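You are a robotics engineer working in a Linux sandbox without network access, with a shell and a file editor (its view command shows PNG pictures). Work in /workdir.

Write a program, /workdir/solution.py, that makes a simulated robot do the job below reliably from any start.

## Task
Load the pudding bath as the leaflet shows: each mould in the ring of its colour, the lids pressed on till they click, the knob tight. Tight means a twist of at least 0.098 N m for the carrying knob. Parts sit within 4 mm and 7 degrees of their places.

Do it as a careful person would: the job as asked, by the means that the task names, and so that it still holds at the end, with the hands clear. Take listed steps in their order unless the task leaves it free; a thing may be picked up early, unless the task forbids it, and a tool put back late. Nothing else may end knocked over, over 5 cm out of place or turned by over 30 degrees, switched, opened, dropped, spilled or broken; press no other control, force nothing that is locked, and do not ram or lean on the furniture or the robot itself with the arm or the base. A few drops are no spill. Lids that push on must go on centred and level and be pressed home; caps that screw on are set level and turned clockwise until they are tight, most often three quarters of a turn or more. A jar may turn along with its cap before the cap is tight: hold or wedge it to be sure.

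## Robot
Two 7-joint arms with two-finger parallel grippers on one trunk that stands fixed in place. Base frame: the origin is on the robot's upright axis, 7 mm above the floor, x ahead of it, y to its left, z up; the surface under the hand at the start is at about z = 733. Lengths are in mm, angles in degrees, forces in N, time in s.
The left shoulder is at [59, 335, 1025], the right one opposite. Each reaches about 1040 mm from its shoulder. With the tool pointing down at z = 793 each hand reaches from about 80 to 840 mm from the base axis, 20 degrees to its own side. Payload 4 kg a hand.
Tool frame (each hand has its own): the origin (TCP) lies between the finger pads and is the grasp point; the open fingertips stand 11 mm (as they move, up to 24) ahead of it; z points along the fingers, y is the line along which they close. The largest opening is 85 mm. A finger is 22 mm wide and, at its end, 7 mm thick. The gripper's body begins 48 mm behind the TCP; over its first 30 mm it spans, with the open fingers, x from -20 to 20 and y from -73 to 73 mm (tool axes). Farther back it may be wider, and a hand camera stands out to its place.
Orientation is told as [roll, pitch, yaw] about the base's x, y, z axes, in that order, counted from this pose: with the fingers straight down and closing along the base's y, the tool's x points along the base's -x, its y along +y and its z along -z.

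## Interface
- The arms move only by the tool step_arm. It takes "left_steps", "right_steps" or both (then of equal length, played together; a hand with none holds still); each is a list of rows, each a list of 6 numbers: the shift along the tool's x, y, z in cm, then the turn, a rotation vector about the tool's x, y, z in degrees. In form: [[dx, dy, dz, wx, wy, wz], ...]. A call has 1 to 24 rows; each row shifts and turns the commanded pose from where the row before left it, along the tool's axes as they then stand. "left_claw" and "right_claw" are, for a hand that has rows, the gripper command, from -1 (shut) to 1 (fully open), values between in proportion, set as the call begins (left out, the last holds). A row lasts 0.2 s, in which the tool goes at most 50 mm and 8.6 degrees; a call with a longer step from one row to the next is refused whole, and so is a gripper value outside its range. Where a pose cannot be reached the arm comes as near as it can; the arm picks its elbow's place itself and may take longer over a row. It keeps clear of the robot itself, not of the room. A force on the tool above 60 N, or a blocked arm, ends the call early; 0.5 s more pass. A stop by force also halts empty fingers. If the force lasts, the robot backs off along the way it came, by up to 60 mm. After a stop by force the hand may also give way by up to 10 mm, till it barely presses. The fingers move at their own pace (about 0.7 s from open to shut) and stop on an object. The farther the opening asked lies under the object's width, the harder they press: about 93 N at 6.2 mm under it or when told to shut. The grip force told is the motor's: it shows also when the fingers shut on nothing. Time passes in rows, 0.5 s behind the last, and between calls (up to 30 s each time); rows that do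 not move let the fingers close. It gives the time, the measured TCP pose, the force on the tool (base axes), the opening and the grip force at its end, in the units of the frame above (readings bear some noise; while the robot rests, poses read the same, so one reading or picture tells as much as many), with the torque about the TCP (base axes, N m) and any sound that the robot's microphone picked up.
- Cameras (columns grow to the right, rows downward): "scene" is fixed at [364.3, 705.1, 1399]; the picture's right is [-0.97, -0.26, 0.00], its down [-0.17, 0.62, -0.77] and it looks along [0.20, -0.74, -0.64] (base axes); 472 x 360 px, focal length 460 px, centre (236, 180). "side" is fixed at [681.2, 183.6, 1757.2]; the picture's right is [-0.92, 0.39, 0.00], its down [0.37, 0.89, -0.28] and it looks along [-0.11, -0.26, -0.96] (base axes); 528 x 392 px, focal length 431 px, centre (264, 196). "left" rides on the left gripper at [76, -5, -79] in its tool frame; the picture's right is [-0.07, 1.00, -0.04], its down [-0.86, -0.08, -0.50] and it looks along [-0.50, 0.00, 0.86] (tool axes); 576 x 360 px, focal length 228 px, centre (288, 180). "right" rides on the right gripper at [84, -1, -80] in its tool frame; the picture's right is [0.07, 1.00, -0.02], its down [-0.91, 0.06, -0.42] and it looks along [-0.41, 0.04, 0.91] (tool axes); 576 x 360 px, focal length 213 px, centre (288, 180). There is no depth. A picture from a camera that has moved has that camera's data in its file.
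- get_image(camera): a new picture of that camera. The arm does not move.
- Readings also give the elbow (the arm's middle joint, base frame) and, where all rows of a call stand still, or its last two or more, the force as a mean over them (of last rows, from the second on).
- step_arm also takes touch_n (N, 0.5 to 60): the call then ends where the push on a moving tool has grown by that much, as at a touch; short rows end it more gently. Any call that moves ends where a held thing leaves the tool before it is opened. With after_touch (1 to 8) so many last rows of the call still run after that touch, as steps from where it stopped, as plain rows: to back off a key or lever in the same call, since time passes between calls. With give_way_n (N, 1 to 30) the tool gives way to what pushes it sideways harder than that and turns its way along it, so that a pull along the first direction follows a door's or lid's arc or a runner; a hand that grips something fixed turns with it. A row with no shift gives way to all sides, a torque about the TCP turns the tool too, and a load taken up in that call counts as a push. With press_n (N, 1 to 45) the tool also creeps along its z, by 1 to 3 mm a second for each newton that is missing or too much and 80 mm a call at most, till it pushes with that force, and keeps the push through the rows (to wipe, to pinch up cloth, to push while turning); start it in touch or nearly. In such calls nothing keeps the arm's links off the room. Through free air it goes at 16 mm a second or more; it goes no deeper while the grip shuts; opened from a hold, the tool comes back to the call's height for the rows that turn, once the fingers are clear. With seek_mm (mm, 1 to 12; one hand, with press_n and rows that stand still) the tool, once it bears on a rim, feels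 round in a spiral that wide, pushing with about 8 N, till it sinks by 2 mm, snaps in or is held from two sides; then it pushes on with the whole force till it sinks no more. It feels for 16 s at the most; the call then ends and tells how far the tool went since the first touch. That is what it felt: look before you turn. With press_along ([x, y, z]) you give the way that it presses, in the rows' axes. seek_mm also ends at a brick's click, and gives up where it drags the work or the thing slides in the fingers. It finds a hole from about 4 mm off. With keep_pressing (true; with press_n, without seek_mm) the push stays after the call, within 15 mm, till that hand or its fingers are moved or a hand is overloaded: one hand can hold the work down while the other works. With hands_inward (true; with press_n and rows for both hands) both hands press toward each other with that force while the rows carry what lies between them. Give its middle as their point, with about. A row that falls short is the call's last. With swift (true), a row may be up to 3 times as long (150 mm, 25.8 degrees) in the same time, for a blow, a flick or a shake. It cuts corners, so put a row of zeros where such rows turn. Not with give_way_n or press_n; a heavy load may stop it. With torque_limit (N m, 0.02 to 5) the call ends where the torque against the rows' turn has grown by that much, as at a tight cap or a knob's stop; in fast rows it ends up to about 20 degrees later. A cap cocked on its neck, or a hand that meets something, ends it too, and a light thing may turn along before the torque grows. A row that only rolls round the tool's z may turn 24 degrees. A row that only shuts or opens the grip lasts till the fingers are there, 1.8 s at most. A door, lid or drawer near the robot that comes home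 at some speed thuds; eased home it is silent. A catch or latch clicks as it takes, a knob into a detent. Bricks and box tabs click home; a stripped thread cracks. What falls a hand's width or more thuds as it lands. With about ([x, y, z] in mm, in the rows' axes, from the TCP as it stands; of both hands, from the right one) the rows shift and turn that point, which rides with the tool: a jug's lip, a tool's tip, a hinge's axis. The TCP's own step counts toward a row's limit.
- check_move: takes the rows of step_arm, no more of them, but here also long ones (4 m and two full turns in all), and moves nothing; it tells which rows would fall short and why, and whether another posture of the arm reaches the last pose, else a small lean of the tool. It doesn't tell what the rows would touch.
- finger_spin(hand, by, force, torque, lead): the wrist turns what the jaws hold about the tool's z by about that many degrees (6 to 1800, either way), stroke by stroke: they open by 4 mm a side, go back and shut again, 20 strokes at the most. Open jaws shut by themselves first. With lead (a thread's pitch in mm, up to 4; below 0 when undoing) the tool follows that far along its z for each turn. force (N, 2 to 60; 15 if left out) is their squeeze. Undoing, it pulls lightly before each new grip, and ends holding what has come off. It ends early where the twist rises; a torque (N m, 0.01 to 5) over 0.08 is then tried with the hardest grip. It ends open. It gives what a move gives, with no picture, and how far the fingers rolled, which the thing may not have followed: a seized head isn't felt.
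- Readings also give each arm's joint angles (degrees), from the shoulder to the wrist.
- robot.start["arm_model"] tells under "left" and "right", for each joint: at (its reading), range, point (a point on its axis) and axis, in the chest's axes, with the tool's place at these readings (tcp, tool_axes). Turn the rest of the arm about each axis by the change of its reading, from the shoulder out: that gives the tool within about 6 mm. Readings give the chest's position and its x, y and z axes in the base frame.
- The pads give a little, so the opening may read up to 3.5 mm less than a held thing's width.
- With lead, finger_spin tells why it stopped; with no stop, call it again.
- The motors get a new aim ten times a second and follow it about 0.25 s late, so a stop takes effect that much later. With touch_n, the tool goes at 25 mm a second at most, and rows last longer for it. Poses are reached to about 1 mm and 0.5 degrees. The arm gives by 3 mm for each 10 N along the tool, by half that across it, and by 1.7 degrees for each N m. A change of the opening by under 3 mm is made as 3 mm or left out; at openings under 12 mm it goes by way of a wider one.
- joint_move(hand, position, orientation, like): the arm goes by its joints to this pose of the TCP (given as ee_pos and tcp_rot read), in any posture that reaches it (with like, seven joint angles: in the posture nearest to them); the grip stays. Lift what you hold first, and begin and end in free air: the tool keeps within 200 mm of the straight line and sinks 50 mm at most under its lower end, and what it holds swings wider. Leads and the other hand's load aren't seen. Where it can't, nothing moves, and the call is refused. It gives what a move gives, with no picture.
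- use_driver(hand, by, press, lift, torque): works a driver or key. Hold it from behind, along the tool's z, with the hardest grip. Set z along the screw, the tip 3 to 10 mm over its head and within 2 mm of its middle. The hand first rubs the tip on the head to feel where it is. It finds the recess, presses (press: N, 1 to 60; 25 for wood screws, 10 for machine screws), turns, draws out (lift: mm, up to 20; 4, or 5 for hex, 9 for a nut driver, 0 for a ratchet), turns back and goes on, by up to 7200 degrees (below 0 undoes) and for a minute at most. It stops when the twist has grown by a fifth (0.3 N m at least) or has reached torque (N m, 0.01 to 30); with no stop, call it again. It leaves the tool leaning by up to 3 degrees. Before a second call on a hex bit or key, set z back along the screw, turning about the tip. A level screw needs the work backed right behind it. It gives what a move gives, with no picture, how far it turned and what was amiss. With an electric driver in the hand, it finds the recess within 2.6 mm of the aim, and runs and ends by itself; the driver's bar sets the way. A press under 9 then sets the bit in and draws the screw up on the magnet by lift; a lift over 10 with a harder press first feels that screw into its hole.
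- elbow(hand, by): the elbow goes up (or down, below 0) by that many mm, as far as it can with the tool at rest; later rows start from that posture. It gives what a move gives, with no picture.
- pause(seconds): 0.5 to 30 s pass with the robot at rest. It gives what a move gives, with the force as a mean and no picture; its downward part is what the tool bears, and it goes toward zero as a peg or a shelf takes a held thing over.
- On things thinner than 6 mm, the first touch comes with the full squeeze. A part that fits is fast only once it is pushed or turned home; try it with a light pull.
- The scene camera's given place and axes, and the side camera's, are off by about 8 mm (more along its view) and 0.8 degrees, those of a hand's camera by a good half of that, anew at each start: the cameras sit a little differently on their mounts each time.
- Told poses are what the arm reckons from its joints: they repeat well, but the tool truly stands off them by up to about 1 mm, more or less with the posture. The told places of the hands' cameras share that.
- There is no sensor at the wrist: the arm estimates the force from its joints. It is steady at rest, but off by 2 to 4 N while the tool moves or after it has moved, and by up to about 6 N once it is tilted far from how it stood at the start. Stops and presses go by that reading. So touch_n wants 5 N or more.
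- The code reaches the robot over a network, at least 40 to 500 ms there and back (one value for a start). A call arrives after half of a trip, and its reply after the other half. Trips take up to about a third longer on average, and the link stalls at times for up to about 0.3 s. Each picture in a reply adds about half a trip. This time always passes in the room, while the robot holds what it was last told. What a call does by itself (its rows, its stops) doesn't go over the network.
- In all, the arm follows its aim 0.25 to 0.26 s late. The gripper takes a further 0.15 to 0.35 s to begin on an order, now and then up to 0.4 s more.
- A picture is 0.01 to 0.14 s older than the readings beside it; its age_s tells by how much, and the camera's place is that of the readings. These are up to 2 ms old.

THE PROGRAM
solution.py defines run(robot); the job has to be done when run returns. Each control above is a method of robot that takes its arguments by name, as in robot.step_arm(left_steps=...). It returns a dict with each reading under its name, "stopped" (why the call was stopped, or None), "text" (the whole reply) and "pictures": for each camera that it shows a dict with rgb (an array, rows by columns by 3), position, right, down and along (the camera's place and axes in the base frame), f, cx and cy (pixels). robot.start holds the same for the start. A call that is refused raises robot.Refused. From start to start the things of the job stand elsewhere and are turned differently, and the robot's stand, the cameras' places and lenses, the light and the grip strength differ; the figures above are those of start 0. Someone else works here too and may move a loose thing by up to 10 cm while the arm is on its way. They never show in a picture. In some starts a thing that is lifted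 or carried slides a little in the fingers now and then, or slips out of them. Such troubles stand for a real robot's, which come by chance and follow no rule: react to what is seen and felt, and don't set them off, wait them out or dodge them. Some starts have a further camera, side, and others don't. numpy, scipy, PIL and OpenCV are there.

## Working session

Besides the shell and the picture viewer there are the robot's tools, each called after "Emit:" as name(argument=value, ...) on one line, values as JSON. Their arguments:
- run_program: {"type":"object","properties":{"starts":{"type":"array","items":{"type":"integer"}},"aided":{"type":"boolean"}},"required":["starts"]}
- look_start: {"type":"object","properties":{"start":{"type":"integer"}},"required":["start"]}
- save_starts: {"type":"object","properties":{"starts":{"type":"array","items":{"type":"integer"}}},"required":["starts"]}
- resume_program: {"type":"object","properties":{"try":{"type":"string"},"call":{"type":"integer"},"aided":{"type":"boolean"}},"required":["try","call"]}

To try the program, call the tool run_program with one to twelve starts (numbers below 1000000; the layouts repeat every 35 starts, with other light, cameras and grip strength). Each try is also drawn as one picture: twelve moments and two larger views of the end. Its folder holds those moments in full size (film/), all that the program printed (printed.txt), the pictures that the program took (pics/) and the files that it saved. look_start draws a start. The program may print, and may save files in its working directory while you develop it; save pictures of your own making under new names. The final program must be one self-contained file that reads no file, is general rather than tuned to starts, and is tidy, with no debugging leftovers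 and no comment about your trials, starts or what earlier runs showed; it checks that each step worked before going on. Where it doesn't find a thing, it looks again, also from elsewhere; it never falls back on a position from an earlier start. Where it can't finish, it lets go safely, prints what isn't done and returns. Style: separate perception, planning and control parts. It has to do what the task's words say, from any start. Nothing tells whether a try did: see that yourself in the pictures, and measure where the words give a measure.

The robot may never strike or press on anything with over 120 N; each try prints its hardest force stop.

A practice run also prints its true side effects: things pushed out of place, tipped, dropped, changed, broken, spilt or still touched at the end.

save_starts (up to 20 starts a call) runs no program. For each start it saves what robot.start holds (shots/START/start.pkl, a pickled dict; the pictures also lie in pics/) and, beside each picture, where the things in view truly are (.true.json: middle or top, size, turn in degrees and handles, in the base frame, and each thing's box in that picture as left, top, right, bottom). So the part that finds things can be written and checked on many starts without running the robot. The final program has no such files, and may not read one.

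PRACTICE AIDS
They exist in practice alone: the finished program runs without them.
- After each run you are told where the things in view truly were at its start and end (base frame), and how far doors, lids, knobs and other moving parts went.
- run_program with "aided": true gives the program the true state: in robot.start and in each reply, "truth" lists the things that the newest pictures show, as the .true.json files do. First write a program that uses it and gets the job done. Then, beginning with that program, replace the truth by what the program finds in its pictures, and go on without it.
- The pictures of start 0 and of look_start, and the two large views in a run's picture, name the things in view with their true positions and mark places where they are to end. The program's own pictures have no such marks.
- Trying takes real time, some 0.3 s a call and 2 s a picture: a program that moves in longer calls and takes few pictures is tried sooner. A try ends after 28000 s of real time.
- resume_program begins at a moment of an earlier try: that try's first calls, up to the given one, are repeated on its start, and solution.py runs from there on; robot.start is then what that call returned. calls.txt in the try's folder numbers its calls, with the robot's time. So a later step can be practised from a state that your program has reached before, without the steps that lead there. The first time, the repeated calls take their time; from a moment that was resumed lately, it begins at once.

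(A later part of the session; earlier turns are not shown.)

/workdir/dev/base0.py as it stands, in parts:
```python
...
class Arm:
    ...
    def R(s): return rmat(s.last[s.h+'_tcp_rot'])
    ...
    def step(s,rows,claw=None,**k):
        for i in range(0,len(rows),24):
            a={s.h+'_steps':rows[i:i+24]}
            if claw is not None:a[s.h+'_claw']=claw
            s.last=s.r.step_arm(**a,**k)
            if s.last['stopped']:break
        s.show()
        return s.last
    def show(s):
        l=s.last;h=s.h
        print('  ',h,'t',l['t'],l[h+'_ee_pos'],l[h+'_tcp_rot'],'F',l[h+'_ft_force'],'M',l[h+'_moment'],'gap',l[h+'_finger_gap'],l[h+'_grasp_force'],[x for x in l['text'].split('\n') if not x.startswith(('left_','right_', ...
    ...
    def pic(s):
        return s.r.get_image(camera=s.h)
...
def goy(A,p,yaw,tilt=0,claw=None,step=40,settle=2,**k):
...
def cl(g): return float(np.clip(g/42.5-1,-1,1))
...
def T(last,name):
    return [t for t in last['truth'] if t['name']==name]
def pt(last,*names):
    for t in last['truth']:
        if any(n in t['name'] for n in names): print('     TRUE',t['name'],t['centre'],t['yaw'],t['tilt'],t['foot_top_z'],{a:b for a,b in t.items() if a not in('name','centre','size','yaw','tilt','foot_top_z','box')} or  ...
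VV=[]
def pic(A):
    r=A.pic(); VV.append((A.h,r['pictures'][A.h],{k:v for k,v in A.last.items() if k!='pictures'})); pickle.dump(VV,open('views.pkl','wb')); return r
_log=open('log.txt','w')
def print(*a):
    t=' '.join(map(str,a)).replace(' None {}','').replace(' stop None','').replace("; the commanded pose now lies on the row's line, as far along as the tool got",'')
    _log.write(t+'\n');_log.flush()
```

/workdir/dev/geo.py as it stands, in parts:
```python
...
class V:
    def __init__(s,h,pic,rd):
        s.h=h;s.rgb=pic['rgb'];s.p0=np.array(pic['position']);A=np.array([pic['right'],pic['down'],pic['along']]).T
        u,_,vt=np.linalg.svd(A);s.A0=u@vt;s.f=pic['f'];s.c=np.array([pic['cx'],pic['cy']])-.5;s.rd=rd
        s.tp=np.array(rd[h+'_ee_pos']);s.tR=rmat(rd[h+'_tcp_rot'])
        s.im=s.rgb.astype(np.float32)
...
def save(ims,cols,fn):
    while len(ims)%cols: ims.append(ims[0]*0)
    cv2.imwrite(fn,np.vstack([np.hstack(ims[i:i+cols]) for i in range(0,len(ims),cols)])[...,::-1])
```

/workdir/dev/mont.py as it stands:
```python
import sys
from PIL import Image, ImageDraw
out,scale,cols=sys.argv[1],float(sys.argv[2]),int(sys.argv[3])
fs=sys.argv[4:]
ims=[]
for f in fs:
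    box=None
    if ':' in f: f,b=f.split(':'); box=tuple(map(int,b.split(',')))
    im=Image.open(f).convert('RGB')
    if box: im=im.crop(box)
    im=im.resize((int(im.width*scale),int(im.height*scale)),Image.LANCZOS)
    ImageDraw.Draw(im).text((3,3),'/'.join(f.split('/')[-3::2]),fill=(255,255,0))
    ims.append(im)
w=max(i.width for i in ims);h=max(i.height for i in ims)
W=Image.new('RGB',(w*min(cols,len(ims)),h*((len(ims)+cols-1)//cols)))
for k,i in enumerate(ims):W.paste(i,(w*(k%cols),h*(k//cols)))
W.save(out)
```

Emit:
resume_program(try="007_start0", call=245, aided=true)

```text
start 0: the program ran to its end; ended at 546 s after 21 calls; force stops 0; side effects: the hand isn't clear of wb knob; picture: runs/008_start0/film.png
truly, at the start (base frame, mm): black iron pan middle [628.0, 10.0, 752.0], turned -79.0 degrees; mould rack middle [752.0, -40.0, 778.0], turned 95.0 degrees; red pudding mould middle [581.0, -268.0, 756.0], turned -68.0 degrees; yellow pudding mould middle [433.0, -20.0, 756.0], turned -83.0 degrees; green pudding mould middle [399.0, 92.0, 756.0], turned 169.0 degrees; blue pudding mould middle [509.0, 135.0, 756.0], turned -50.0 degrees; mould lid middle [527.0, 289.0, 745.0], turned -3.0 degrees; mould lid middle [657.0, 248.0, 745.0], turned 160.0 degrees; mould lid middle [540.0, -86.0, 745.0], turned 82.0 degrees; mould lid middle [511.0, -168.0, 745.0], turned 150.0 degrees; carrying knob middle [806.0, -259.0, 746.0], turned -172.0 degrees; lime pick middle [635.0, -331.0, 768.0], turned -57.0 degrees; lime pick middle [587.0, -363.0, 768.0], turned -57.0 degrees; lime pick middle [682.0, -300.0, 768.0], turned -57.0 degrees; tasting spoon middle [616.0, -407.0, 781.0], turned -57.0 degrees; tasting spoon middle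 [664.0, -376.0, 781.0], turned -57.0 degrees
truly, at the end (base frame, mm): black iron pan middle [628.0, 10.0, 752.0], turned -79.0 degrees; mould rack middle [628.0, 9.0, 784.0], turned 99.0 degrees; red pudding mould middle [646.0, -101.0, 768.0], turned -90.0 degrees; yellow pudding mould middle [636.0, -38.0, 768.0], turned -86.0 degrees; green pudding mould middle [621.0, 55.0, 768.0], turned 167.0 degrees; blue pudding mould middle [610.0, 118.0, 768.0], turned -53.0 degrees; mould lid middle [621.0, 55.0, 798.0], turned -6.0 degrees; mould lid middle [737.0, 259.0, 745.0], turned 160.0 degrees; mould lid middle [636.0, -38.0, 798.0], turned 78.0 degrees; mould lid middle [646.0, -101.0, 798.0], turned 147.0 degrees; carrying knob middle [628.0, 9.0, 831.0], turned -23.0 degrees; leaflet middle [907.0, 18.0, 859.0], turned -86.0 degrees; lime pick middle [682.0, -300.0, 768.0], turned -57.0 degrees; lime pick middle [635.0, -331.0, 768.0], turned -57.0 degrees; tasting spoon middle [712.0, -344.0, 781.0], turned -57.0 degrees; spoon caddy middle [648.0, -351.0, 743.0], turned -57.0 degrees
```

```bash
cd /workdir; D=$(ls -d runs/* | tail -1); echo $D; cat $D/log.txt | cut -c1-530 ; tail -1 $D/calls.txt
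```

```text
runs/008_start0
goy [627.   9. 854.] -80 0
   right t 495.1 [627.1, 9.2, 854.2] [0.1, -0.2, -80.1] F [-0.3, -0.9, -0.5] M [0.13, -0.13, 0.13] gap 42.0 0.0 []
   right t 513.6 [626.4, 9.6, 853.4] [0.1, -0.1, 128.2] F [0.7, -0.9, -0.4] M [0.03, 0.03, 0.14] gap 42.9 0.0 ['fingers rolled: 202.0', 'strokes: 3', 'stopped: the twist at the wrist rose to the torque asked for']
     TRUE black iron pan [628.0, 10.0, 752.0] -79.0 0 [733.0, 770.0] 
     TRUE mould rack [628.0, 8.0, 784.0] 99.0 0 [738.0, 829.0] 
     TRUE carrying knob [628.0, 8.0, 831.0] -23.0 0 [818.0, 844.0] 
   right t 525.7 [626.6, 9.3, 853.9] [0.1, -0.1, 126.2] F [0.9, -0.6, 0.1] M [0.04, 0.08, 0.08] gap 44.1 0.1 ['fingers rolled: 1.0', 'strokes: 2', 'stopped: the twist at the wrist rose to the torque asked for']
     TRUE black iron pan [628.0, 10.0, 752.0] -79.0 0 [733.0, 770.0] 
     TRUE mould rack [628.0, 8.0, 784.0] 99.0 0 [738.0, 829.0] 
     TRUE carrying knob [628.0, 8.0, 831.0] -23.0 0 [818.0, 844.0] 
goy [627.   9. 854.] -150 0
   right t 529.0 [626.6, 9.2, 853.8] [-0.2, 0.1, -150.0] F [0.3, -0.3, -0.4] M [-0.01, -0.08, 0.14] gap 44.1 0.0 []
   right t 530.6 [627.0, 9.0, 854.2] [-0.2, 0.1, -150.0] F [0.3, -0.1, -0.5] M [-0.09, -0.12, 0.15] gap 29.7 70.4 []
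   right t 532.2 [627.0, 9.0, 854.2] [-0.2, 0.1, -150.0] F [0.1, -0.1, -0.3] M [-0.06, -0.12, 0.16] gap 29.7 70.6 []
   right t 533.7 [627.0, 9.0, 854.2] [-0.2, 0.1, -150.0] F [0.1, 0.0, -0.4] M [-0.07, -0.12, 0.16] gap 29.7 70.5 []
   right t 535.1 [627.0, 9.0, 854.2] [-0.2, 0.1, -150.3] F [0.5, -0.2, -0.4] M [-0.08, -0.1, 0.46] gap 29.7 71.0 []
     TRUE black iron pan [628.0, 10.0, 752.0] -79.0 0 [733.0, 770.0] 
     TRUE mould rack [628.0, 9.0, 784.0] 99.0 0 [738.0, 829.0] 
     TRUE carrying knob [628.0, 9.0, 831.0] -23.0 0 [818.0, 844.0] 
   right t 536.7 [627.0, 9.0, 854.2] [-0.2, 0.1, -150.3] F [0.4, -0.4, -0.4] M [-0.04, -0.1, 0.46] gap 29.7 71.1 []
   right t 538.3 [627.0, 9.0, 854.2] [-0.2, 0.1, -150.3] F [0.4, -0.3, -0.3] M [-0.04, -0.09, 0.45] gap 29.7 70.8 []
   right t 539.8 [627.0, 9.0, 854.2] [-0.2, 0.1, -150.3] F [0.4, -0.3, -0.4] M [-0.05, -0.1, 0.43] gap 29.7 71.0 []
   right t 541.0 [627.0, 9.0, 854.2] [-0.2, 0.1, -150.8] F [0.3, -0.3, -0.4] M [-0.05, -0.08, 0.18] gap 45.3 0.1 []
   right t 542.5 [627.0, 9.1, 854.2] [-0.2, 0.1, -150.8] F [0.1, -0.2, -0.4] M [-0.05, -0.08, 0.17] gap 44.7 0.1 []
   right t 544.1 [627.0, 9.0, 854.2] [-0.2, 0.1, -150.8] F [0.3, -0.3, -0.4] M [-0.04, -0.08, 0.18] gap 44.7 0.1 []
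   right t 545.6 [627.0, 9.0, 854.2] [-0.2, 0.1, -150.8] F [0.3, -0.2, -0.4] M [-0.06, -0.07, 0.17] gap 44.7 0.0 []
     TRUE black iron pan [628.0, 10.0, 752.0] -79.0 0 [733.0, 770.0] 
     TRUE mould rack [628.0, 9.0, 784.0] 99.0 0 [738.0, 829.0] 
     TRUE carrying knob [628.0, 9.0, 831.0] -23.0 0 [818.0, 844.0] 
266 545.7 s get_image
```

```bash
cd /workdir; cat dev/base0.py > solution.py; cat >> solution.py <<'E'
def run(robot):
    L=Arm(robot,'left');R=Arm(robot,'right');A=R
    def turn(deg,per,lead=1.25,settle=0,**k):
        n=int(np.ceil(abs(deg)/per));ax=A.R.T@[0,0,-1.]
        print('turn',deg,per,k)
        return A.step([list(map(float,np.r_[ax*lead*deg/360/n/10,ax*deg/n]))]*n+Z*settle,**k)
    turn(170,8,press_n=5,torque_limit=.15);r=pic(A);pt(r,'knob','rack')
    A.step(Z,cl(40))
    q=np.array(T(r,'carrying knob')[0]['centre'][:2])+[-.7,-.7];z=859.
    for i in range(16):
        goy(A,[*q,z],-75,7,settle=1)
        A.step(Z,cl(27))
        r=turn(170,8.1,torque_limit=.12);z-=1.25*170/360
        if i%3==0 or r['stopped']: pt(pic(A),'knob','rack','pan')
        if r['stopped']:
            A.last=robot.pause(seconds=1);A.show()
        A.step(Z,cl(40))
        if r['stopped'] and i>8: break
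    A.step(Z,cl(25))
    for i in range(8):
        turn(.3,1,0,3)
        if abs(A.last['right_moment'][2])>.4:break
    pt(pic(A),'knob','rack','pan')
    for i in range(8):
        turn(-.5,1,0,3)
    pt(pic(A),'knob','rack','pan')
    for i in range(16):
        turn(.7,1,0,3)
        if i%4==3:pt(pic(A),'knob','rack','pan')
    A.step(Z,cl(40))
    goy(A,[*q,920],-150,0)
E
```

```text
(no output)
```

Emit:
resume_program(try="007_start0", call=236, aided=true)

```text
start 0: the program ran to its end; ended at 464 s after 106 calls; force stops 0; side effects: none; picture: runs/009_start0/film.png
truly, at the start (base frame, mm): black iron pan middle [628.0, 10.0, 752.0], turned -79.0 degrees; mould rack middle [752.0, -40.0, 778.0], turned 95.0 degrees; red pudding mould middle [581.0, -268.0, 756.0], turned -68.0 degrees; yellow pudding mould middle [433.0, -20.0, 756.0], turned -83.0 degrees; green pudding mould middle [399.0, 92.0, 756.0], turned 169.0 degrees; blue pudding mould middle [509.0, 135.0, 756.0], turned -50.0 degrees; mould lid middle [527.0, 289.0, 745.0], turned -3.0 degrees; mould lid middle [657.0, 248.0, 745.0], turned 160.0 degrees; mould lid middle [540.0, -86.0, 745.0], turned 82.0 degrees; mould lid middle [511.0, -168.0, 745.0], turned 150.0 degrees; carrying knob middle [806.0, -259.0, 746.0], turned -172.0 degrees; lime pick middle [635.0, -331.0, 768.0], turned -57.0 degrees; lime pick middle [587.0, -363.0, 768.0], turned -57.0 degrees; lime pick middle [682.0, -300.0, 768.0], turned -57.0 degrees; tasting spoon middle [616.0, -407.0, 781.0], turned -57.0 degrees; tasting spoon middle [664.0, -376.0, 781.0], turned -57.0 degrees
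truly, at the end (base frame, mm): black iron pan middle [628.0, 10.0, 752.0], turned -79.0 degrees; mould rack middle [631.0, 7.0, 784.0], turned 101.0 degrees; red pudding mould middle [652.0, -102.0, 768.0], turned -88.0 degrees; yellow pudding mould middle [641.0, -39.0, 768.0], turned -84.0 degrees; green pudding mould middle [622.0, 53.0, 768.0], turned 169.0 degrees; blue pudding mould middle [609.0, 115.0, 768.0], turned -51.0 degrees; mould lid middle [622.0, 53.0, 798.0], turned -4.0 degrees; mould lid middle [737.0, 259.0, 745.0], turned 160.0 degrees; mould lid middle [641.0, -39.0, 798.0], turned 80.0 degrees; mould lid middle [652.0, -102.0, 798.0], turned 149.0 degrees; carrying knob middle [631.0, 7.0, 836.0], turned -14.0 degrees; leaflet middle [907.0, 18.0, 859.0], turned -86.0 degrees; lime pick middle [682.0, -300.0, 768.0], turned -57.0 degrees; lime pick middle [635.0, -331.0, 768.0], turned -57.0 degrees; tasting spoon middle [712.0, -344.0, 781.0], turned -57.0 degrees; lime pick middle [587.0, -363.0, 768.0], turned -57.0 degrees
```

```bash
cd /workdir; D=$(ls -d runs/* | tail -1); echo $D; grep -v goy $D/log.txt | awk '/^turn/{t=$2; getline; print "turn",t,$0; next} /TRUE/{print}' | sed 's/ *right t//; s/ *TRUE//' | cut -c1-230 ; tail -1 $D/calls.txt
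```

```text
runs/009_start0
turn 170 312.8 [628.2, 9.7, 860.4] [0.0, 0.7, 109.7] F [2.1, 1.1, 3.5] M [0.03, 0.04, 0.3] gap 30.0 56.0 []
 mould rack [630.0, 8.0, 784.0] 102.0 0 [738.0, 829.0] 
 carrying knob [630.0, 8.0, 838.0] 18.0 0 [825.0, 851.0] 
turn 170 327.9 [628.0, 9.0, 853.5] [0.1, 6.3, 115.3] F [-1.4, 4.0, -1.6] M [0.09, 0.01, 0.02] gap 30.0 24.8 []
 black iron pan [628.0, 10.0, 752.0] -79.0 0 [733.0, 770.0] 
 mould rack [630.0, 7.0, 784.0] 101.0 0 [738.0, 829.0] 
 carrying knob [630.0, 7.0, 838.0] -152.0 0 [825.0, 851.0] 
turn 170 336.6 [629.3, 4.2, 858.9] [0.0, 6.9, -79.9] F [-0.6, 0.6, -1.1] M [-0.1, -0.04, 0.14] gap 29.7 15.3 ['stopped in row 2 (right hand): the torque grew by the amount asked; the commanded pose is now the measured one']
 black iron pan [628.0, 10.0, 752.0] -79.0 0 [733.0, 770.0] 
 mould rack [630.0, 7.0, 784.0] 101.0 0 [738.0, 829.0] 
 carrying knob [630.0, 7.0, 838.0] -157.0 0 [825.0, 851.0] 
turn 170 342.7 [629.6, 7.8, 857.8] [0.2, 6.9, -89.9] F [-0.6, -0.4, -0.3] M [-0.05, -0.06, 0.18] gap 29.7 19.9 ['stopped in row 4 (right hand): the torque grew by the amount asked; the commanded pose is now the measured one']
 black iron pan [628.0, 10.0, 752.0] -79.0 0 [733.0, 770.0] 
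 mould rack [631.0, 7.0, 784.0] 101.0 0 [738.0, 829.0] 
 carrying knob [631.0, 7.0, 838.0] -172.0 0 [825.0, 851.0] 
turn 170 349.0 [629.9, 7.3, 857.0] [0.0, 6.9, -85.7] F [0.0, 0.5, 0.6] M [-0.14, -0.05, 0.05] gap 29.7 26.2 ['stopped in row 3 (right hand): the torque grew by the amount asked; the commanded pose is now the measured one']
 black iron pan [628.0, 10.0, 752.0] -79.0 0 [733.0, 770.0] 
 mould rack [631.0, 7.0, 784.0] 101.0 0 [738.0, 829.0] 
 carrying knob [631.0, 7.0, 838.0] 177.0 0 [825.0, 851.0] 
turn 170 355.2 [629.5, 7.5, 856.9] [0.0, 6.9, -85.0] F [-0.5, 0.2, 0.8] M [0.02, -0.17, -0.07] gap 29.7 19.0 ['stopped in row 3 (right hand): the torque grew by the amount asked; the commanded pose is now the measured one']
 black iron pan [628.0, 10.0, 752.0] -79.0 0 [733.0, 770.0] 
 mould rack [630.0, 7.0, 784.0] 101.0 0 [738.0, 829.0] 
 carrying knob [630.0, 7.0, 838.0] 167.0 0 [825.0, 850.0] 
turn 170 362.0 [629.2, 7.0, 855.8] [0.0, 6.9, -94.6] F [0.2, 0.0, -0.6] M [-0.05, 0.02, 0.19] gap 30.0 26.4 ['stopped in row 4 (right hand): the torque grew by the amount asked; the commanded pose is now the measured one']
 black iron pan [628.0, 10.0, 752.0] -79.0 0 [733.0, 770.0] 
 mould rack [630.0, 7.0, 784.0] 101.0 0 [738.0, 829.0] 
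 carrying knob [630.0, 7.0, 838.0] 148.0 0 [825.0, 850.0] 
turn 170 368.4 [629.1, 6.9, 855.5] [0.0, 7.0, -86.9] F [-0.2, -0.7, -0.1] M [0.07, -0.08, 0.15] gap 30.0 16.7 ['stopped in row 3 (right hand): the torque grew by the amount asked; the commanded pose is now the measured one']
 black iron pan [628.0, 10.0, 752.0] -79.0 0 [733.0, 770.0] 
 mould rack [630.0, 8.0, 784.0] 101.0 0 [738.0, 829.0] 
 carrying knob [630.0, 7.0, 837.0] 136.0 0 [825.0, 850.0] 
turn 170 375.5 [629.4, 7.0, 855.2] [-0.1, 7.0, -98.2] F [-0.6, 0.5, 0.1] M [-0.11, -0.45, 0.16] gap 30.0 26.6 ['stopped in row 4 (right hand): the torque grew by the amount asked; the commanded pose is now the measured one']
 black iron pan [628.0, 10.0, 752.0] -79.0 0 [733.0, 770.0] 
 mould rack [631.0, 8.0, 784.0] 101.0 0 [738.0, 829.0] 
 carrying knob [631.0, 8.0, 837.0] 113.0 0 [824.0, 850.0] 
turn 170 385.5 [628.8, 8.0, 853.6] [0.2, 6.9, 114.5] F [-1.4, 3.2, 0.0] M [-0.17, -0.13, 0.05] gap 29.7 18.2 []
turn 170 398.5 [629.1, 7.6, 853.4] [0.5, 6.9, 115.4] F [0.3, 1.2, -2.6] M [-0.09, 0.03, 0.13] gap 29.7 18.4 []
 black iron pan [628.0, 10.0, 752.0] -79.0 0 [733.0, 770.0] 
 mould rack [630.0, 7.0, 784.0] 101.0 0 [738.0, 829.0] 
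 carrying knob [630.0, 7.0, 836.0] 133.0 0 [823.0, 849.0] 
turn 170 411.6 [629.0, 8.0, 853.1] [0.2, 7.0, 146.8] F [0.5, 1.7, -0.5] M [-0.05, -0.13, 0.1] gap 30.0 26.6 ['stopped in row 18 (right hand): the torque grew by the amount asked; the commanded pose is now the measured one']
 black iron pan [628.0, 10.0, 752.0] -79.0 0 [733.0, 770.0] 
 mould rack [631.0, 7.0, 784.0] 101.0 0 [738.0, 829.0] 
 carrying knob [631.0, 7.0, 836.0] -5.0 0 [823.0, 849.0] 
turn 0.3 417.1 [629.0, 8.0, 853.3] [0.2, 7.1, 146.8] F [0.5, 0.4, -0.4] M [-0.04, -0.16, 0.11] gap 30.0 53.7 []
turn 0.3 418.5 [629.0, 8.0, 853.3] [0.2, 7.1, 146.3] F [0.2, 0.2, -0.8] M [0.01, -0.17, 0.17] gap 30.0 53.7 []
turn 0.3 419.8 [629.0, 8.0, 853.3] [0.2, 7.1, 145.9] F [0.0, 0.0, -0.7] M [0.04, -0.12, 0.2] gap 30.0 53.5 []
turn 0.3 421.2 [629.0, 8.0, 853.3] [0.2, 7.1, 145.8] F [0.0, 0.1, -0.6] M [0.03, -0.14, 0.2] gap 30.0 53.6 []
turn 0.3 422.5 [629.0, 8.0, 853.3] [0.2, 7.1, 145.4] F [-0.1, 0.0, -0.8] M [0.03, -0.14, 0.26] gap 30.0 53.4 []
turn 0.3 423.9 [629.0, 8.0, 853.3] [0.2, 7.1, 145.4] F [0.0, 0.0, -0.6] M [0.06, -0.13, 0.25] gap 30.0 53.3 []
turn 0.3 425.2 [629.0, 8.0, 853.3] [0.2, 7.1, 144.9] F [-0.2, 0.2, -0.5] M [0.02, -0.13, 0.24] gap 30.0 53.7 []
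turn 0.3 426.6 [629.0, 8.0, 853.3] [0.2, 7.1, 144.4] F [-0.4, 0.2, -0.4] M [0.01, -0.16, 0.25] gap 30.0 53.2 []
 black iron pan [628.0, 10.0, 752.0] -79.0 0 [733.0, 770.0] 
 mould rack [631.0, 7.0, 784.0] 101.0 0 [738.0, 829.0] 
 carrying knob [631.0, 7.0, 836.0] -7.0 0 [823.0, 849.0] 
turn -0.5 428.0 [629.0, 8.0, 853.3] [0.2, 7.1, 144.9] F [-0.5, 0.4, -0.4] M [0.07, -0.14, 0.23] gap 30.0 53.4 []
turn -0.5 429.4 [629.0, 8.0, 853.3] [0.2, 7.1, 145.4] F [-0.3, 0.1, -0.6] M [0.09, -0.11, 0.21] gap 30.0 53.3 []
turn -0.5 430.7 [629.0, 8.0, 853.3] [0.2, 7.1, 145.8] F [-0.4, 0.5, -0.5] M [0.01, -0.15, 0.22] gap 30.0 52.9 []
turn -0.5 432.1 [629.0, 8.0, 853.3] [0.2, 7.1, 146.3] F [-0.3, 0.4, -0.7] M [-0.04, -0.16, 0.16] gap 30.0 53.2 []
turn -0.5 433.4 [629.0, 8.0, 853.3] [0.2, 7.1, 146.8] F [-0.2, 0.3, -0.7] M [-0.02, -0.18, 0.14] gap 30.0 53.3 []
turn -0.5 434.8 [629.0, 8.0, 853.3] [0.2, 7.1, 147.3] F [-0.6, 0.0, -0.7] M [0.01, -0.27, 0.16] gap 30.0 53.2 []
turn -0.5 436.2 [629.0, 8.0, 853.3] [0.2, 7.1, 147.8] F [-0.5, 0.3, -0.7] M [-0.05, -0.22, 0.16] gap 30.0 53.8 []
turn -0.5 437.5 [629.0, 7.9, 853.3] [0.2, 7.1, 148.3] F [-0.5, 0.3, -1.0] M [-0.07, -0.25, 0.17] gap 30.0 53.5 []
 black iron pan [628.0, 10.0, 752.0] -79.0 0 [733.0, 770.0] 
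 mould rack [631.0, 7.0, 784.0] 101.0 0 [738.0, 829.0] 
 carrying knob [631.0, 7.0, 836.0] -3.0 0 [823.0, 849.0] 
turn 0.7 438.9 [629.0, 8.0, 853.3] [0.2, 7.1, 147.8] F [-0.5, 0.5, -0.8] M [-0.13, -0.24, 0.18] gap 30.0 53.1 []
turn 0.7 440.3 [629.0, 8.0, 853.3] [0.2, 7.1, 147.3] F [-0.4, 0.7, -0.9] M [-0.14, -0.26, 0.19] gap 30.0 53.5 []
turn 0.7 441.6 [629.0, 8.0, 853.3] [0.2, 7.1, 146.3] F [-0.2, 1.0, -1.0] M [-0.17, -0.26, 0.21] gap 30.0 53.6 []
turn 0.7 443.0 [629.0, 8.0, 853.3] [0.2, 7.0, 145.8] F [-0.8, 0.8, -1.4] M [-0.16, -0.37, 0.22] gap 30.0 53.2 []
 black iron pan [628.0, 10.0, 752.0] -79.0 0 [733.0, 770.0] 
 mould rack [631.0, 7.0, 784.0] 101.0 0 [738.0, 829.0] 
 carrying knob [631.0, 7.0, 836.0] -6.0 0 [823.0, 849.0] 
turn 0.7 444.4 [629.0, 8.0, 853.3] [0.2, 7.0, 145.0] F [-0.8, 1.1, -1.2] M [-0.19, -0.35, 0.23] gap 30.0 53.8 []
turn 0.7 445.8 [629.0, 8.0, 853.3] [0.2, 7.0, 144.5] F [-0.6, 0.7, -1.3] M [-0.06, -0.31, 0.28] gap 30.0 53.5 []
turn 0.7 447.1 [629.0, 8.0, 853.3] [0.2, 7.0, 143.5] F [-0.8, 0.8, -1.3] M [-0.05, -0.26, 0.25] gap 30.0 53.3 []
turn 0.7 448.5 [629.0, 8.0, 853.3] [0.2, 7.0, 143.1] F [-1.0, 0.7, -1.3] M [-0.06, -0.28, 0.26] gap 30.0 53.5 []
 black iron pan [628.0, 10.0, 752.0] -79.0 0 [733.0, 770.0] 
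 mould rack [631.0, 7.0, 784.0] 101.0 0 [738.0, 829.0] 
 carrying knob [631.0, 7.0, 836.0] -8.0 0 [823.0, 849.0] 
turn 0.7 450.0 [629.0, 8.0, 853.3] [0.2, 7.0, 142.2] F [-0.9, 0.7, -1.0] M [-0.02, -0.3, 0.27] gap 30.0 53.1 []
turn 0.7 451.4 [629.0, 8.0, 853.3] [0.2, 7.0, 141.8] F [-1.1, 0.3, -1.0] M [0.03, -0.35, 0.25] gap 30.0 53.7 []
turn 0.7 452.7 [629.0, 8.0, 853.3] [0.2, 7.0, 141.0] F [-1.0, 0.3, -1.0] M [0.05, -0.33, 0.26] gap 30.0 53.5 []
turn 0.7 454.1 [629.0, 8.0, 853.3] [0.2, 7.0, 140.1] F [-1.0, 0.2, -1.2] M [0.06, -0.26, 0.22] gap 30.0 53.8 []
 black iron pan [628.0, 10.0, 752.0] -79.0 0 [733.0, 770.0] 
 mould rack [631.0, 7.0, 784.0] 101.0 0 [738.0, 829.0] 
 carrying knob [631.0, 7.0, 836.0] -11.0 0 [823.0, 849.0] 
turn 0.7 455.5 [629.0, 8.0, 853.3] [0.2, 7.0, 139.6] F [-0.7, 0.1, -1.0] M [0.08, -0.18, 0.22] gap 30.0 53.5 []
turn 0.7 456.9 [629.0, 8.0, 853.3] [0.2, 7.0, 138.8] F [-0.7, 0.4, -1.3] M [0.06, -0.19, 0.17] gap 30.0 53.3 []
turn 0.7 458.2 [629.1, 8.0, 853.3] [0.2, 7.0, 138.3] F [-0.4, 0.4, -1.3] M [0.01, -0.11, 0.18] gap 30.0 53.2 []
turn 0.7 459.6 [629.1, 8.0, 853.3] [0.2, 7.0, 137.5] F [-0.3, 0.4, -1.1] M [-0.05, -0.07, 0.22] gap 30.0 53.6 []
 black iron pan [628.0, 10.0, 752.0] -79.0 0 [733.0, 770.0] 
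 mould rack [631.0, 7.0, 784.0] 101.0 0 [738.0, 829.0] 
 carrying knob [631.0, 7.0, 836.0] -14.0 0 [823.0, 849.0] 
342 463.8 s step_arm
```

```bash
cd /workdir; D=runs/009_start0; sed -n 5,24p $D/log.txt | grep -v TRUE | cut -c1-140; python3 - <<'E'
import re
import numpy as np
s=None
for l in open('/workdir/dev/summ.txt'):
    if l.startswith('=='): s=int(l.split()[1])
    m=re.match(r'\s+(black iron pan) (\[.*?\]) (\[.*?\]) (\S+) \d (\[.*?\])',l)
    if m and s<20:
        c=eval(m[2]);sc=eval(m[3])[0]/354;T=eval(m[5])[0]
        z=T+(6+86+9+12)*sc+24
        print(s,round(sc,3),round(np.linalg.norm([c[0]-59,abs(c[1])-335,z+309.5-1024.5])),end=' | ')
E
```

```text
   right t 314.5 [628.2, 9.7, 860.4] [0.0, 0.7, 109.7] F [1.4, -0.3, -1.2] M [0.03, 0.14, 0.3] gap 40.5 0.1 []
goy [629.3   7.3 859. ] -75 7
   right t 319.8 [628.9, 6.1, 854.2] [-0.1, 6.7, -75.0] F [0.8, 0.5, 0.4] M [-0.05, 0.04, 0.14] gap 40.5 0.0 []
   right t 321.2 [628.6, 5.9, 854.3] [0.0, 6.7, -75.0] F [2.8, 1.3, 0.5] M [0.03, 0.03, 0.13] gap 30.0 24.6 []
turn 170 8.1 {'torque_limit': 0.12}
   right t 327.9 [628.0, 9.0, 853.5] [0.1, 6.3, 115.3] F [-1.4, 4.0, -1.6] M [0.09, 0.01, 0.02] gap 30.0 24.8 []
   right t 329.4 [628.1, 8.9, 853.7] [0.1, 6.3, 115.2] F [0.1, 0.2, -1.5] M [-0.22, -0.05, -0.03] gap 39.9 0.0 []
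goy [629.3   7.3 858.4] -75 7
   right t 334.5 [630.1, 4.4, 858.8] [-0.1, 6.9, -75.1] F [0.1, -0.6, -0.3] M [-0.03, -0.04, -0.08] gap 39.9 0.3 []
   right t 335.7 [629.9, 4.3, 859.1] [-0.1, 6.9, -75.1] F [-1.0, -1.2, -1.1] M [0.03, -0.04, -0.1] gap 29.7 15.1 []
turn 170 8.1 {'torque_limit': 0.12}
   right t 336.6 [629.3, 4.2, 858.9] [0.0, 6.9, -79.9] F [-0.6, 0.6, -1.1] M [-0.1, -0.04, 0.14] gap 29.7 15.3 ['stopped in row 2 (right han
   right t 338.3 [629.2, 4.2, 858.9] [0.0, 6.9, -79.9] F [-0.2, 0.3, -1.2] M [-0.08, -0.06, 0.16] gap 29.7 15.2 []
   right t 339.4 [629.3, 4.2, 858.9] [0.0, 6.9, -79.9] F [0.7, 0.5, -1.4] M [-0.08, 0.02, 0.18] gap 39.6 0.3 []
0 0.932 672 | 1 0.932 640 | 2 0.921 603 | 3 1.045 742 | 4 1.006 679 | 5 0.941 706 | 6 0.924 678 | 7 1.017 702 | 8 0.927 703 | 9 1.04 650 | 10 0.994 665 | 11 0.98 697 | 12 0.944 718 | 13 1.017 609 | 14 1.011 740 | 15 1.017 723 | 16 0.932 650 | 17 0.927 654 | 18 0.972 662 | 19 1.042 674 | 
```

```bash
cd /workdir; cat dev/base0.py > solution.py; cat >> solution.py <<'E'
def run(robot):
    L=Arm(robot,'left');R=Arm(robot,'right');A=R
    def turn(deg,d=(0,0,0),settle=3,**k):
        print('turn',deg,d)
        return A.step([list(map(float,np.r_[A.R.T@np.array(d)/10,0,0,deg]))]+Z*settle,**k)
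    A.step(Z,cl(24))
    for i in range(6): turn(-.5)
    pt(pic(A),'knob','rack','pan')
    for i in range(4): turn(0,(-.5,2.5,0));pt(pic(A),'rack')
    for i in range(7): turn(0,(.5,-2.5,0));pt(pic(A),'rack')
    turn(0,(-1.5,7.5,0))
    pt(pic(A),'knob','rack','pan')
    for i in range(16):
        turn(.7)
        if i%4==3:pt(pic(A),'knob','rack','pan')
    A.step(Z,cl(45))
    goy(A,[628,10,920],-150,0);pic(A)
    goy(A,[600,10,900],-170,28);pic(A)
    goy(A,[628,10,880],-170,0);pic(A)
    goy(A,[628,10,880],-80,0);pic(A)
E
```

```text
(no output)
```

Emit:
resume_program(try="008_start0", call=266, aided=true)

```text
start 0: the program ran to its end; ended at 605 s after 61 calls; force stops 0; side effects: none; picture: runs/010_start0/film.png
truly, at the start (base frame, mm): black iron pan middle [628.0, 10.0, 752.0], turned -79.0 degrees; mould rack middle [752.0, -40.0, 778.0], turned 95.0 degrees; red pudding mould middle [581.0, -268.0, 756.0], turned -68.0 degrees; yellow pudding mould middle [433.0, -20.0, 756.0], turned -83.0 degrees; green pudding mould middle [399.0, 92.0, 756.0], turned 169.0 degrees; blue pudding mould middle [509.0, 135.0, 756.0], turned -50.0 degrees; mould lid middle [527.0, 289.0, 745.0], turned -3.0 degrees; mould lid middle [657.0, 248.0, 745.0], turned 160.0 degrees; mould lid middle [540.0, -86.0, 745.0], turned 82.0 degrees; mould lid middle [511.0, -168.0, 745.0], turned 150.0 degrees; carrying knob middle [806.0, -259.0, 746.0], turned -172.0 degrees; lime pick middle [635.0, -331.0, 768.0], turned -57.0 degrees; lime pick middle [587.0, -363.0, 768.0], turned -57.0 degrees; lime pick middle [682.0, -300.0, 768.0], turned -57.0 degrees; tasting spoon middle [616.0, -407.0, 781.0], turned -57.0 degrees; tasting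 spoon middle [664.0, -376.0, 781.0], turned -57.0 degrees
truly, at the end (base frame, mm): black iron pan middle [628.0, 10.0, 752.0], turned -79.0 degrees; mould rack middle [628.0, 9.0, 784.0], turned 99.0 degrees; red pudding mould middle [646.0, -101.0, 768.0], turned -90.0 degrees; blue pudding mould middle [610.0, 118.0, 768.0], turned -53.0 degrees; mould lid middle [621.0, 56.0, 798.0], turned -6.0 degrees; mould lid middle [737.0, 259.0, 745.0], turned 160.0 degrees; mould lid middle [636.0, -37.0, 798.0], turned 78.0 degrees; mould lid middle [646.0, -101.0, 798.0], turned 147.0 degrees; carrying knob middle [628.0, 9.0, 831.0], turned -23.0 degrees; leaflet middle [907.0, 18.0, 859.0], turned -86.0 degrees; lime pick middle [682.0, -300.0, 768.0], turned -57.0 degrees; lime pick middle [635.0, -331.0, 768.0], turned -57.0 degrees; tasting spoon middle [712.0, -344.0, 781.0], turned -57.0 degrees; spoon caddy middle [648.0, -351.0, 743.0], turned -57.0 degrees; lime pick middle [587.0, -363.0, 768.0], turned -57.0 degrees; tasting spoon middle [664.0, -376.0, 781.0], turned -57.0 degrees
```

```bash
cd /workdir; D=$(ls -d runs/* | tail -1); echo $D; grep -v goy $D/log.txt | awk '/^turn/{t=$2; getline; print "turn",t,$0; next} {print}' | sed 's/ *right t//; s/ *TRUE//; s/gap.*\[\]//' | cut -c1-200 | head -72; python3 dev/mont.py dev/a.png 1.2 2 $(ls $D/pics/*_right.png | tail -4)
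```

```text
runs/010_start0
 547.4 [627.0, 9.1, 854.3] [-0.2, 0.1, -150.9] F [0.3, -0.2, -0.5] M [-0.05, -0.08, 0.14] 
turn -0.5 548.8 [627.0, 9.1, 854.3] [-0.2, 0.1, -150.6] F [0.0, -0.1, -0.4] M [-0.08, -0.11, 0.04] 
turn -0.5 550.1 [627.0, 9.1, 854.3] [-0.2, 0.1, -150.3] F [-0.1, 0.1, -0.3] M [-0.12, -0.13, -0.02] 
turn -0.5 551.5 [627.0, 9.2, 854.3] [-0.2, 0.1, -149.8] F [-0.1, -0.2, -0.3] M [-0.1, -0.13, -0.02] 
turn -0.5 552.9 [627.0, 9.2, 854.3] [-0.2, 0.1, -149.2] F [0.0, -0.1, -0.2] M [-0.15, -0.11, 0.02] 
turn -0.5 554.2 [627.0, 9.2, 854.3] [-0.2, 0.1, -148.9] F [0.1, 0.1, -0.2] M [-0.19, -0.1, 0.04] 
turn -0.5 555.6 [627.0, 9.2, 854.3] [-0.2, 0.1, -148.4] F [0.0, 0.3, 0.0] M [-0.23, -0.13, 0.02] 
 black iron pan [628.0, 10.0, 752.0] -79.0 0 [733.0, 770.0] 
 mould rack [628.0, 9.0, 784.0] 99.0 0 [738.0, 829.0] 
 carrying knob [628.0, 9.0, 831.0] -21.0 0 [818.0, 844.0] 
turn 0 557.0 [626.3, 11.8, 854.3] [-0.2, 0.1, -148.2] F [0.9, -2.0, 0.1] M [0.09, -0.02, 0.1] 
 mould rack [627.0, 11.0, 784.0] 100.0 0 [738.0, 829.0] 
turn 0 558.5 [626.0, 13.4, 854.3] [-0.1, 0.0, -148.2] F [1.1, -3.9, 0.7] M [0.07, 0.03, 0.1] 
 mould rack [627.0, 13.0, 784.0] 100.0 0 [738.0, 829.0] 
turn 0 559.9 [626.3, 13.6, 854.3] [-0.1, 0.0, -148.2] F [1.4, -7.5, 1.2] M [0.17, 0.04, 0.19] 
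 mould rack [627.0, 13.0, 784.0] 100.0 0 [738.0, 829.0] 
turn 0 561.3 [627.5, 14.1, 854.4] [-0.1, 0.0, -148.3] F [2.2, -9.1, 0.8] M [0.19, -0.06, 0.22] 
 mould rack [629.0, 13.0, 784.0] 100.0 0 [738.0, 829.0] 
turn 0 562.8 [627.5, 14.1, 854.4] [-0.1, 0.0, -148.2] F [1.9, -7.1, 0.6] M [0.12, -0.08, 0.2] 
 mould rack [629.0, 13.0, 784.0] 100.0 0 [738.0, 829.0] 
turn 0 564.2 [627.1, 13.9, 854.4] [-0.1, 0.1, -148.3] F [2.1, -3.1, 0.1] M [0.08, -0.05, 0.07] 
 mould rack [628.0, 13.0, 784.0] 100.0 0 [738.0, 829.0] 
turn 0 565.7 [625.6, 12.2, 854.3] [-0.3, 0.1, -148.1] F [0.0, 1.4, -0.3] M [-0.13, -0.05, 0.06] 
 mould rack [627.0, 12.0, 784.0] 100.0 0 [738.0, 829.0] 
turn 0 567.1 [626.4, 9.8, 854.4] [-0.2, 0.1, -148.2] F [0.2, 1.8, -0.3] M [-0.2, 0.03, 0.08] 
 mould rack [627.0, 9.0, 784.0] 100.0 0 [738.0, 829.0] 
turn 0 568.6 [626.7, 7.4, 854.4] [-0.2, 0.1, -148.2] F [-0.2, 3.2, 0.2] M [-0.29, 0.05, 0.12] 
 mould rack [628.0, 7.0, 784.0] 100.0 0 [738.0, 829.0] 
turn 0 570.0 [626.4, 7.2, 854.4] [-0.3, 0.1, -148.0] F [-0.5, 5.8, 0.3] M [-0.33, 0.02, 0.1] 
 mould rack [628.0, 7.0, 784.0] 100.0 0 [738.0, 829.0] 
turn 0 571.4 [625.9, 6.8, 854.7] [-0.3, 0.1, -147.8] F [-1.2, 7.9, 0.4] M [-0.36, 0.07, 0.19] 
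 mould rack [627.0, 6.0, 784.0] 101.0 0 [738.0, 829.0] 
turn 0 572.9 [626.8, 8.4, 854.3] [-0.1, 0.0, -148.2] F [0.6, -0.5, 0.4] M [-0.3, 0.01, 0.07] 
 black iron pan [628.0, 10.0, 752.0] -79.0 0 [733.0, 770.0] 
 mould rack [628.0, 8.0, 784.0] 100.0 0 [738.0, 829.0] 
 carrying knob [628.0, 8.0, 831.0] -21.0 0 [818.0, 844.0] 
turn 0.7 574.3 [625.9, 9.4, 854.4] [-0.2, 0.1, -148.6] F [-0.2, -0.4, 0.6] M [-0.13, 0.05, 0.16] 
turn 0.7 575.7 [625.9, 9.4, 854.4] [-0.2, 0.1, -149.1] F [-0.1, 0.2, 0.4] M [-0.12, 0.04, 0.19] 
turn 0.7 577.0 [625.9, 9.4, 854.4] [-0.2, 0.1, -149.9] F [-0.2, 0.1, -0.2] M [-0.07, 0.04, 0.2] 
turn 0.7 578.4 [625.9, 9.4, 854.4] [-0.2, 0.1, -150.5] F [0.0, 0.1, 0.0] M [-0.07, 0.03, 0.38] 
 black iron pan [628.0, 10.0, 752.0] -79.0 0 [733.0, 770.0] 
 mould rack [627.0, 9.0, 784.0] 100.0 0 [738.0, 829.0] 
 carrying knob [627.0, 9.0, 831.0] -23.0 0 [818.0, 844.0] 
turn 0.7 579.8 [627.0, 9.5, 854.5] [-0.2, 0.1, -150.9] F [0.8, 0.8, -0.2] M [-0.12, 0.09, 0.4] 
turn 0.7 581.2 [627.0, 9.5, 854.5] [-0.2, 0.1, -151.0] F [0.4, 0.3, -0.1] M [-0.13, 0.1, 0.6] 
turn 0.7 582.5 [627.0, 9.5, 854.5] [-0.2, 0.1, -151.1] F [0.3, 0.0, -0.1] M [-0.14, 0.07, 0.86] 
turn 0.7 583.9 [627.0, 9.5, 854.5] [-0.2, 0.1, -151.4] F [0.6, -0.4, -0.2] M [-0.14, 0.09, 1.43] 
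 black iron pan [628.0, 10.0, 752.0] -79.0 0 [733.0, 770.0] 
 mould rack [628.0, 9.0, 784.0] 99.0 0 [738.0, 829.0] 
 carrying knob [628.0, 9.0, 831.0] -24.0 0 [818.0, 844.0] 
turn 0.7 585.4 [627.0, 9.5, 854.5] [-0.2, 0.1, -151.6] F [0.5, -0.5, -0.1] M [-0.12, 0.06, 1.66] 
turn 0.7 586.7 [627.1, 9.6, 854.5] [-0.2, 0.1, -152.1] F [0.8, -0.2, -0.4] M [-0.13, 0.04, 1.77] 
turn 0.7 588.1 [627.1, 9.6, 854.5] [-0.1, 0.1, -152.6] F [0.5, -0.5, -0.5] M [-0.08, -0.02, 1.82] 
turn 0.7 589.4 [627.2, 9.6, 854.5] [-0.1, 0.1, -154.1] F [0.4, -0.4, -0.6] M [-0.06, 0.02, 1.34] 
 black iron pan [628.0, 10.0, 752.0] -79.0 0 [733.0, 770.0] 
 mould rack [628.0, 9.0, 784.0] 99.0 0 [738.0, 829.0] 
 carrying knob [628.0, 9.0, 831.0] -24.0 0 [818.0, 844.0] 
turn 0.7 590.9 [626.8, 9.5, 854.5] [-0.1, 0.3, -155.1] F [2.4, 0.9, -0.2] M [-0.08, -0.02, 1.31] 
turn 0.7 592.2 [626.8, 9.5, 854.5] [-0.1, 0.3, -155.5] F [0.5, 0.0, 0.0] M [-0.11, 0.05, 1.3] 
turn 0.7 593.6 [626.9, 9.5, 854.5] [-0.1, 0.3, -156.2] F [0.6, 0.0, -0.1] M [-0.07, -0.02, 1.44] 
turn 0.7 594.9 [626.9, 9.6, 854.5] [-0.1, 0.3, -156.7] F [0.8, -0.3, -0.2] M [-0.06, -0.02, 1.57] 
 black iron pan [628.0, 10.0, 752.0] -79.0 0 [733.0, 770.0] 
 mould rack [628.0, 9.0, 784.0] 99.0 0 [738.0, 829.0] 
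 carrying knob [628.0, 9.0, 831.0] -24.0 0 [818.0, 844.0] 
 596.4 [627.1, 9.6, 854.5] [-0.1, 0.0, -159.2] F [-0.8, 1.0, -0.1] M [-0.2, -0.1, 0.22] 
 597.7 [627.5, 9.5, 919.7] [0.2, -0.1, -150.0] F [0.9, 0.6, -0.3] M [-0.13, 0.05, 0.0] 
 599.9 [600.1, 10.3, 899.9] [0.0, 28.3, -169.7] F [-0.8, -1.4, -1.3] M [0.33, -0.13, 0.19] 
 601.8 [627.9, 10.3, 879.5] [0.0, -0.1, -170.1] F [-0.8, -1.3, 1.1] M [0.05, -0.17, 0.15] 
 605.3 [628.1, 10.5, 879.7] [-0.1, 0.0, -80.2] F [-0.7, 0.5, -0.8] M [-0.2, -0.09, 0.24] 
```

View /workdir/dev/a.png

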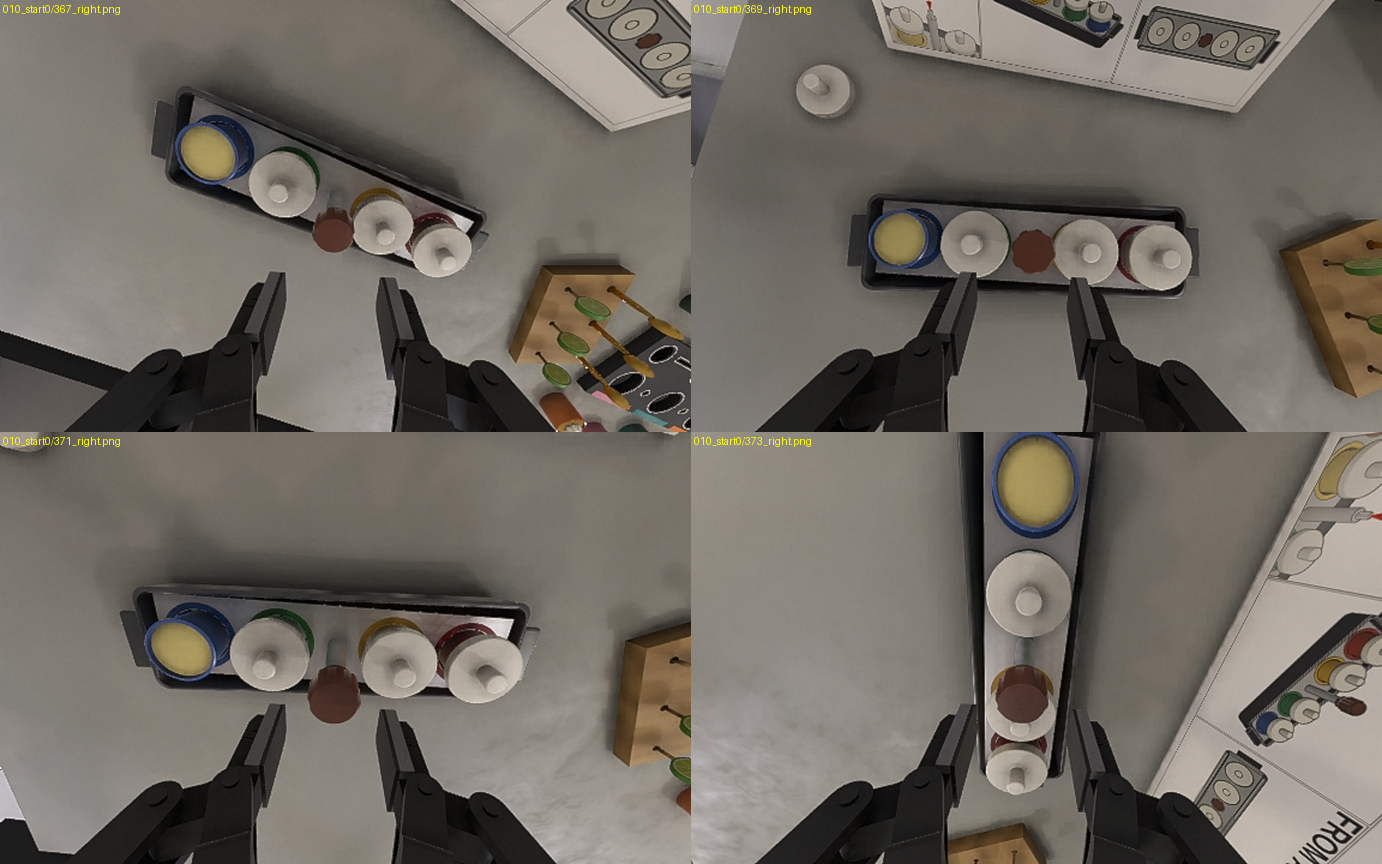

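```bash
cd /workdir/dev; cat > g3.py <<'E'
from geo import *
import json,glob
ims=[]
for s in range(20):
    d=pickle.load(open(f'../shots/{s}/start.pkl','rb'))
    th={t['name']:t for f in glob.glob(f'../shots/{s}/pics/*.true.json') for t in json.load(open(f))['things']}
    rk=th['mould rack'];pn=th['black iron pan'];T=rk['foot_top_z'][0]
    u,v=np.meshgrid(np.linspace(290,-290,460),np.linspace(330,-60,310))
    P=np.stack([rk['centre'][0]+65+v*.59,pn['centre'][1]+u,T+v*.81],-1)
    best=None
    for k,p in d['pictures'].items():
        if k in('left','right'):continue
        A=np.array([p['right'],p['down'],p['along']]).T;q=(P-p['position'])@A;uv=(q[...,:2]/q[...,2:]*p['f']+[p['cx'],p['cy']]).astype(np.float32)
        im=cv2.remap(p['rgb'],uv[...,0],uv[...,1],cv2.INTER_CUBIC)
        sc=cv2.contourArea(uv[[0,0,-1,-1],[0,-1,-1,0]])*(im.sum(-1)>0).mean()**2
        if best is None or sc>best[0]:best=(sc,im)
    im=best[1].copy();cv2.putText(im,f"{s} pan {pn['yaw']} rack {rk['yaw']}",(5,18),0,.6,(255,255,0),2);ims.append(im)
save(ims,4,'a.png')
E
python3 g3.py
```

```text
(no output)
```

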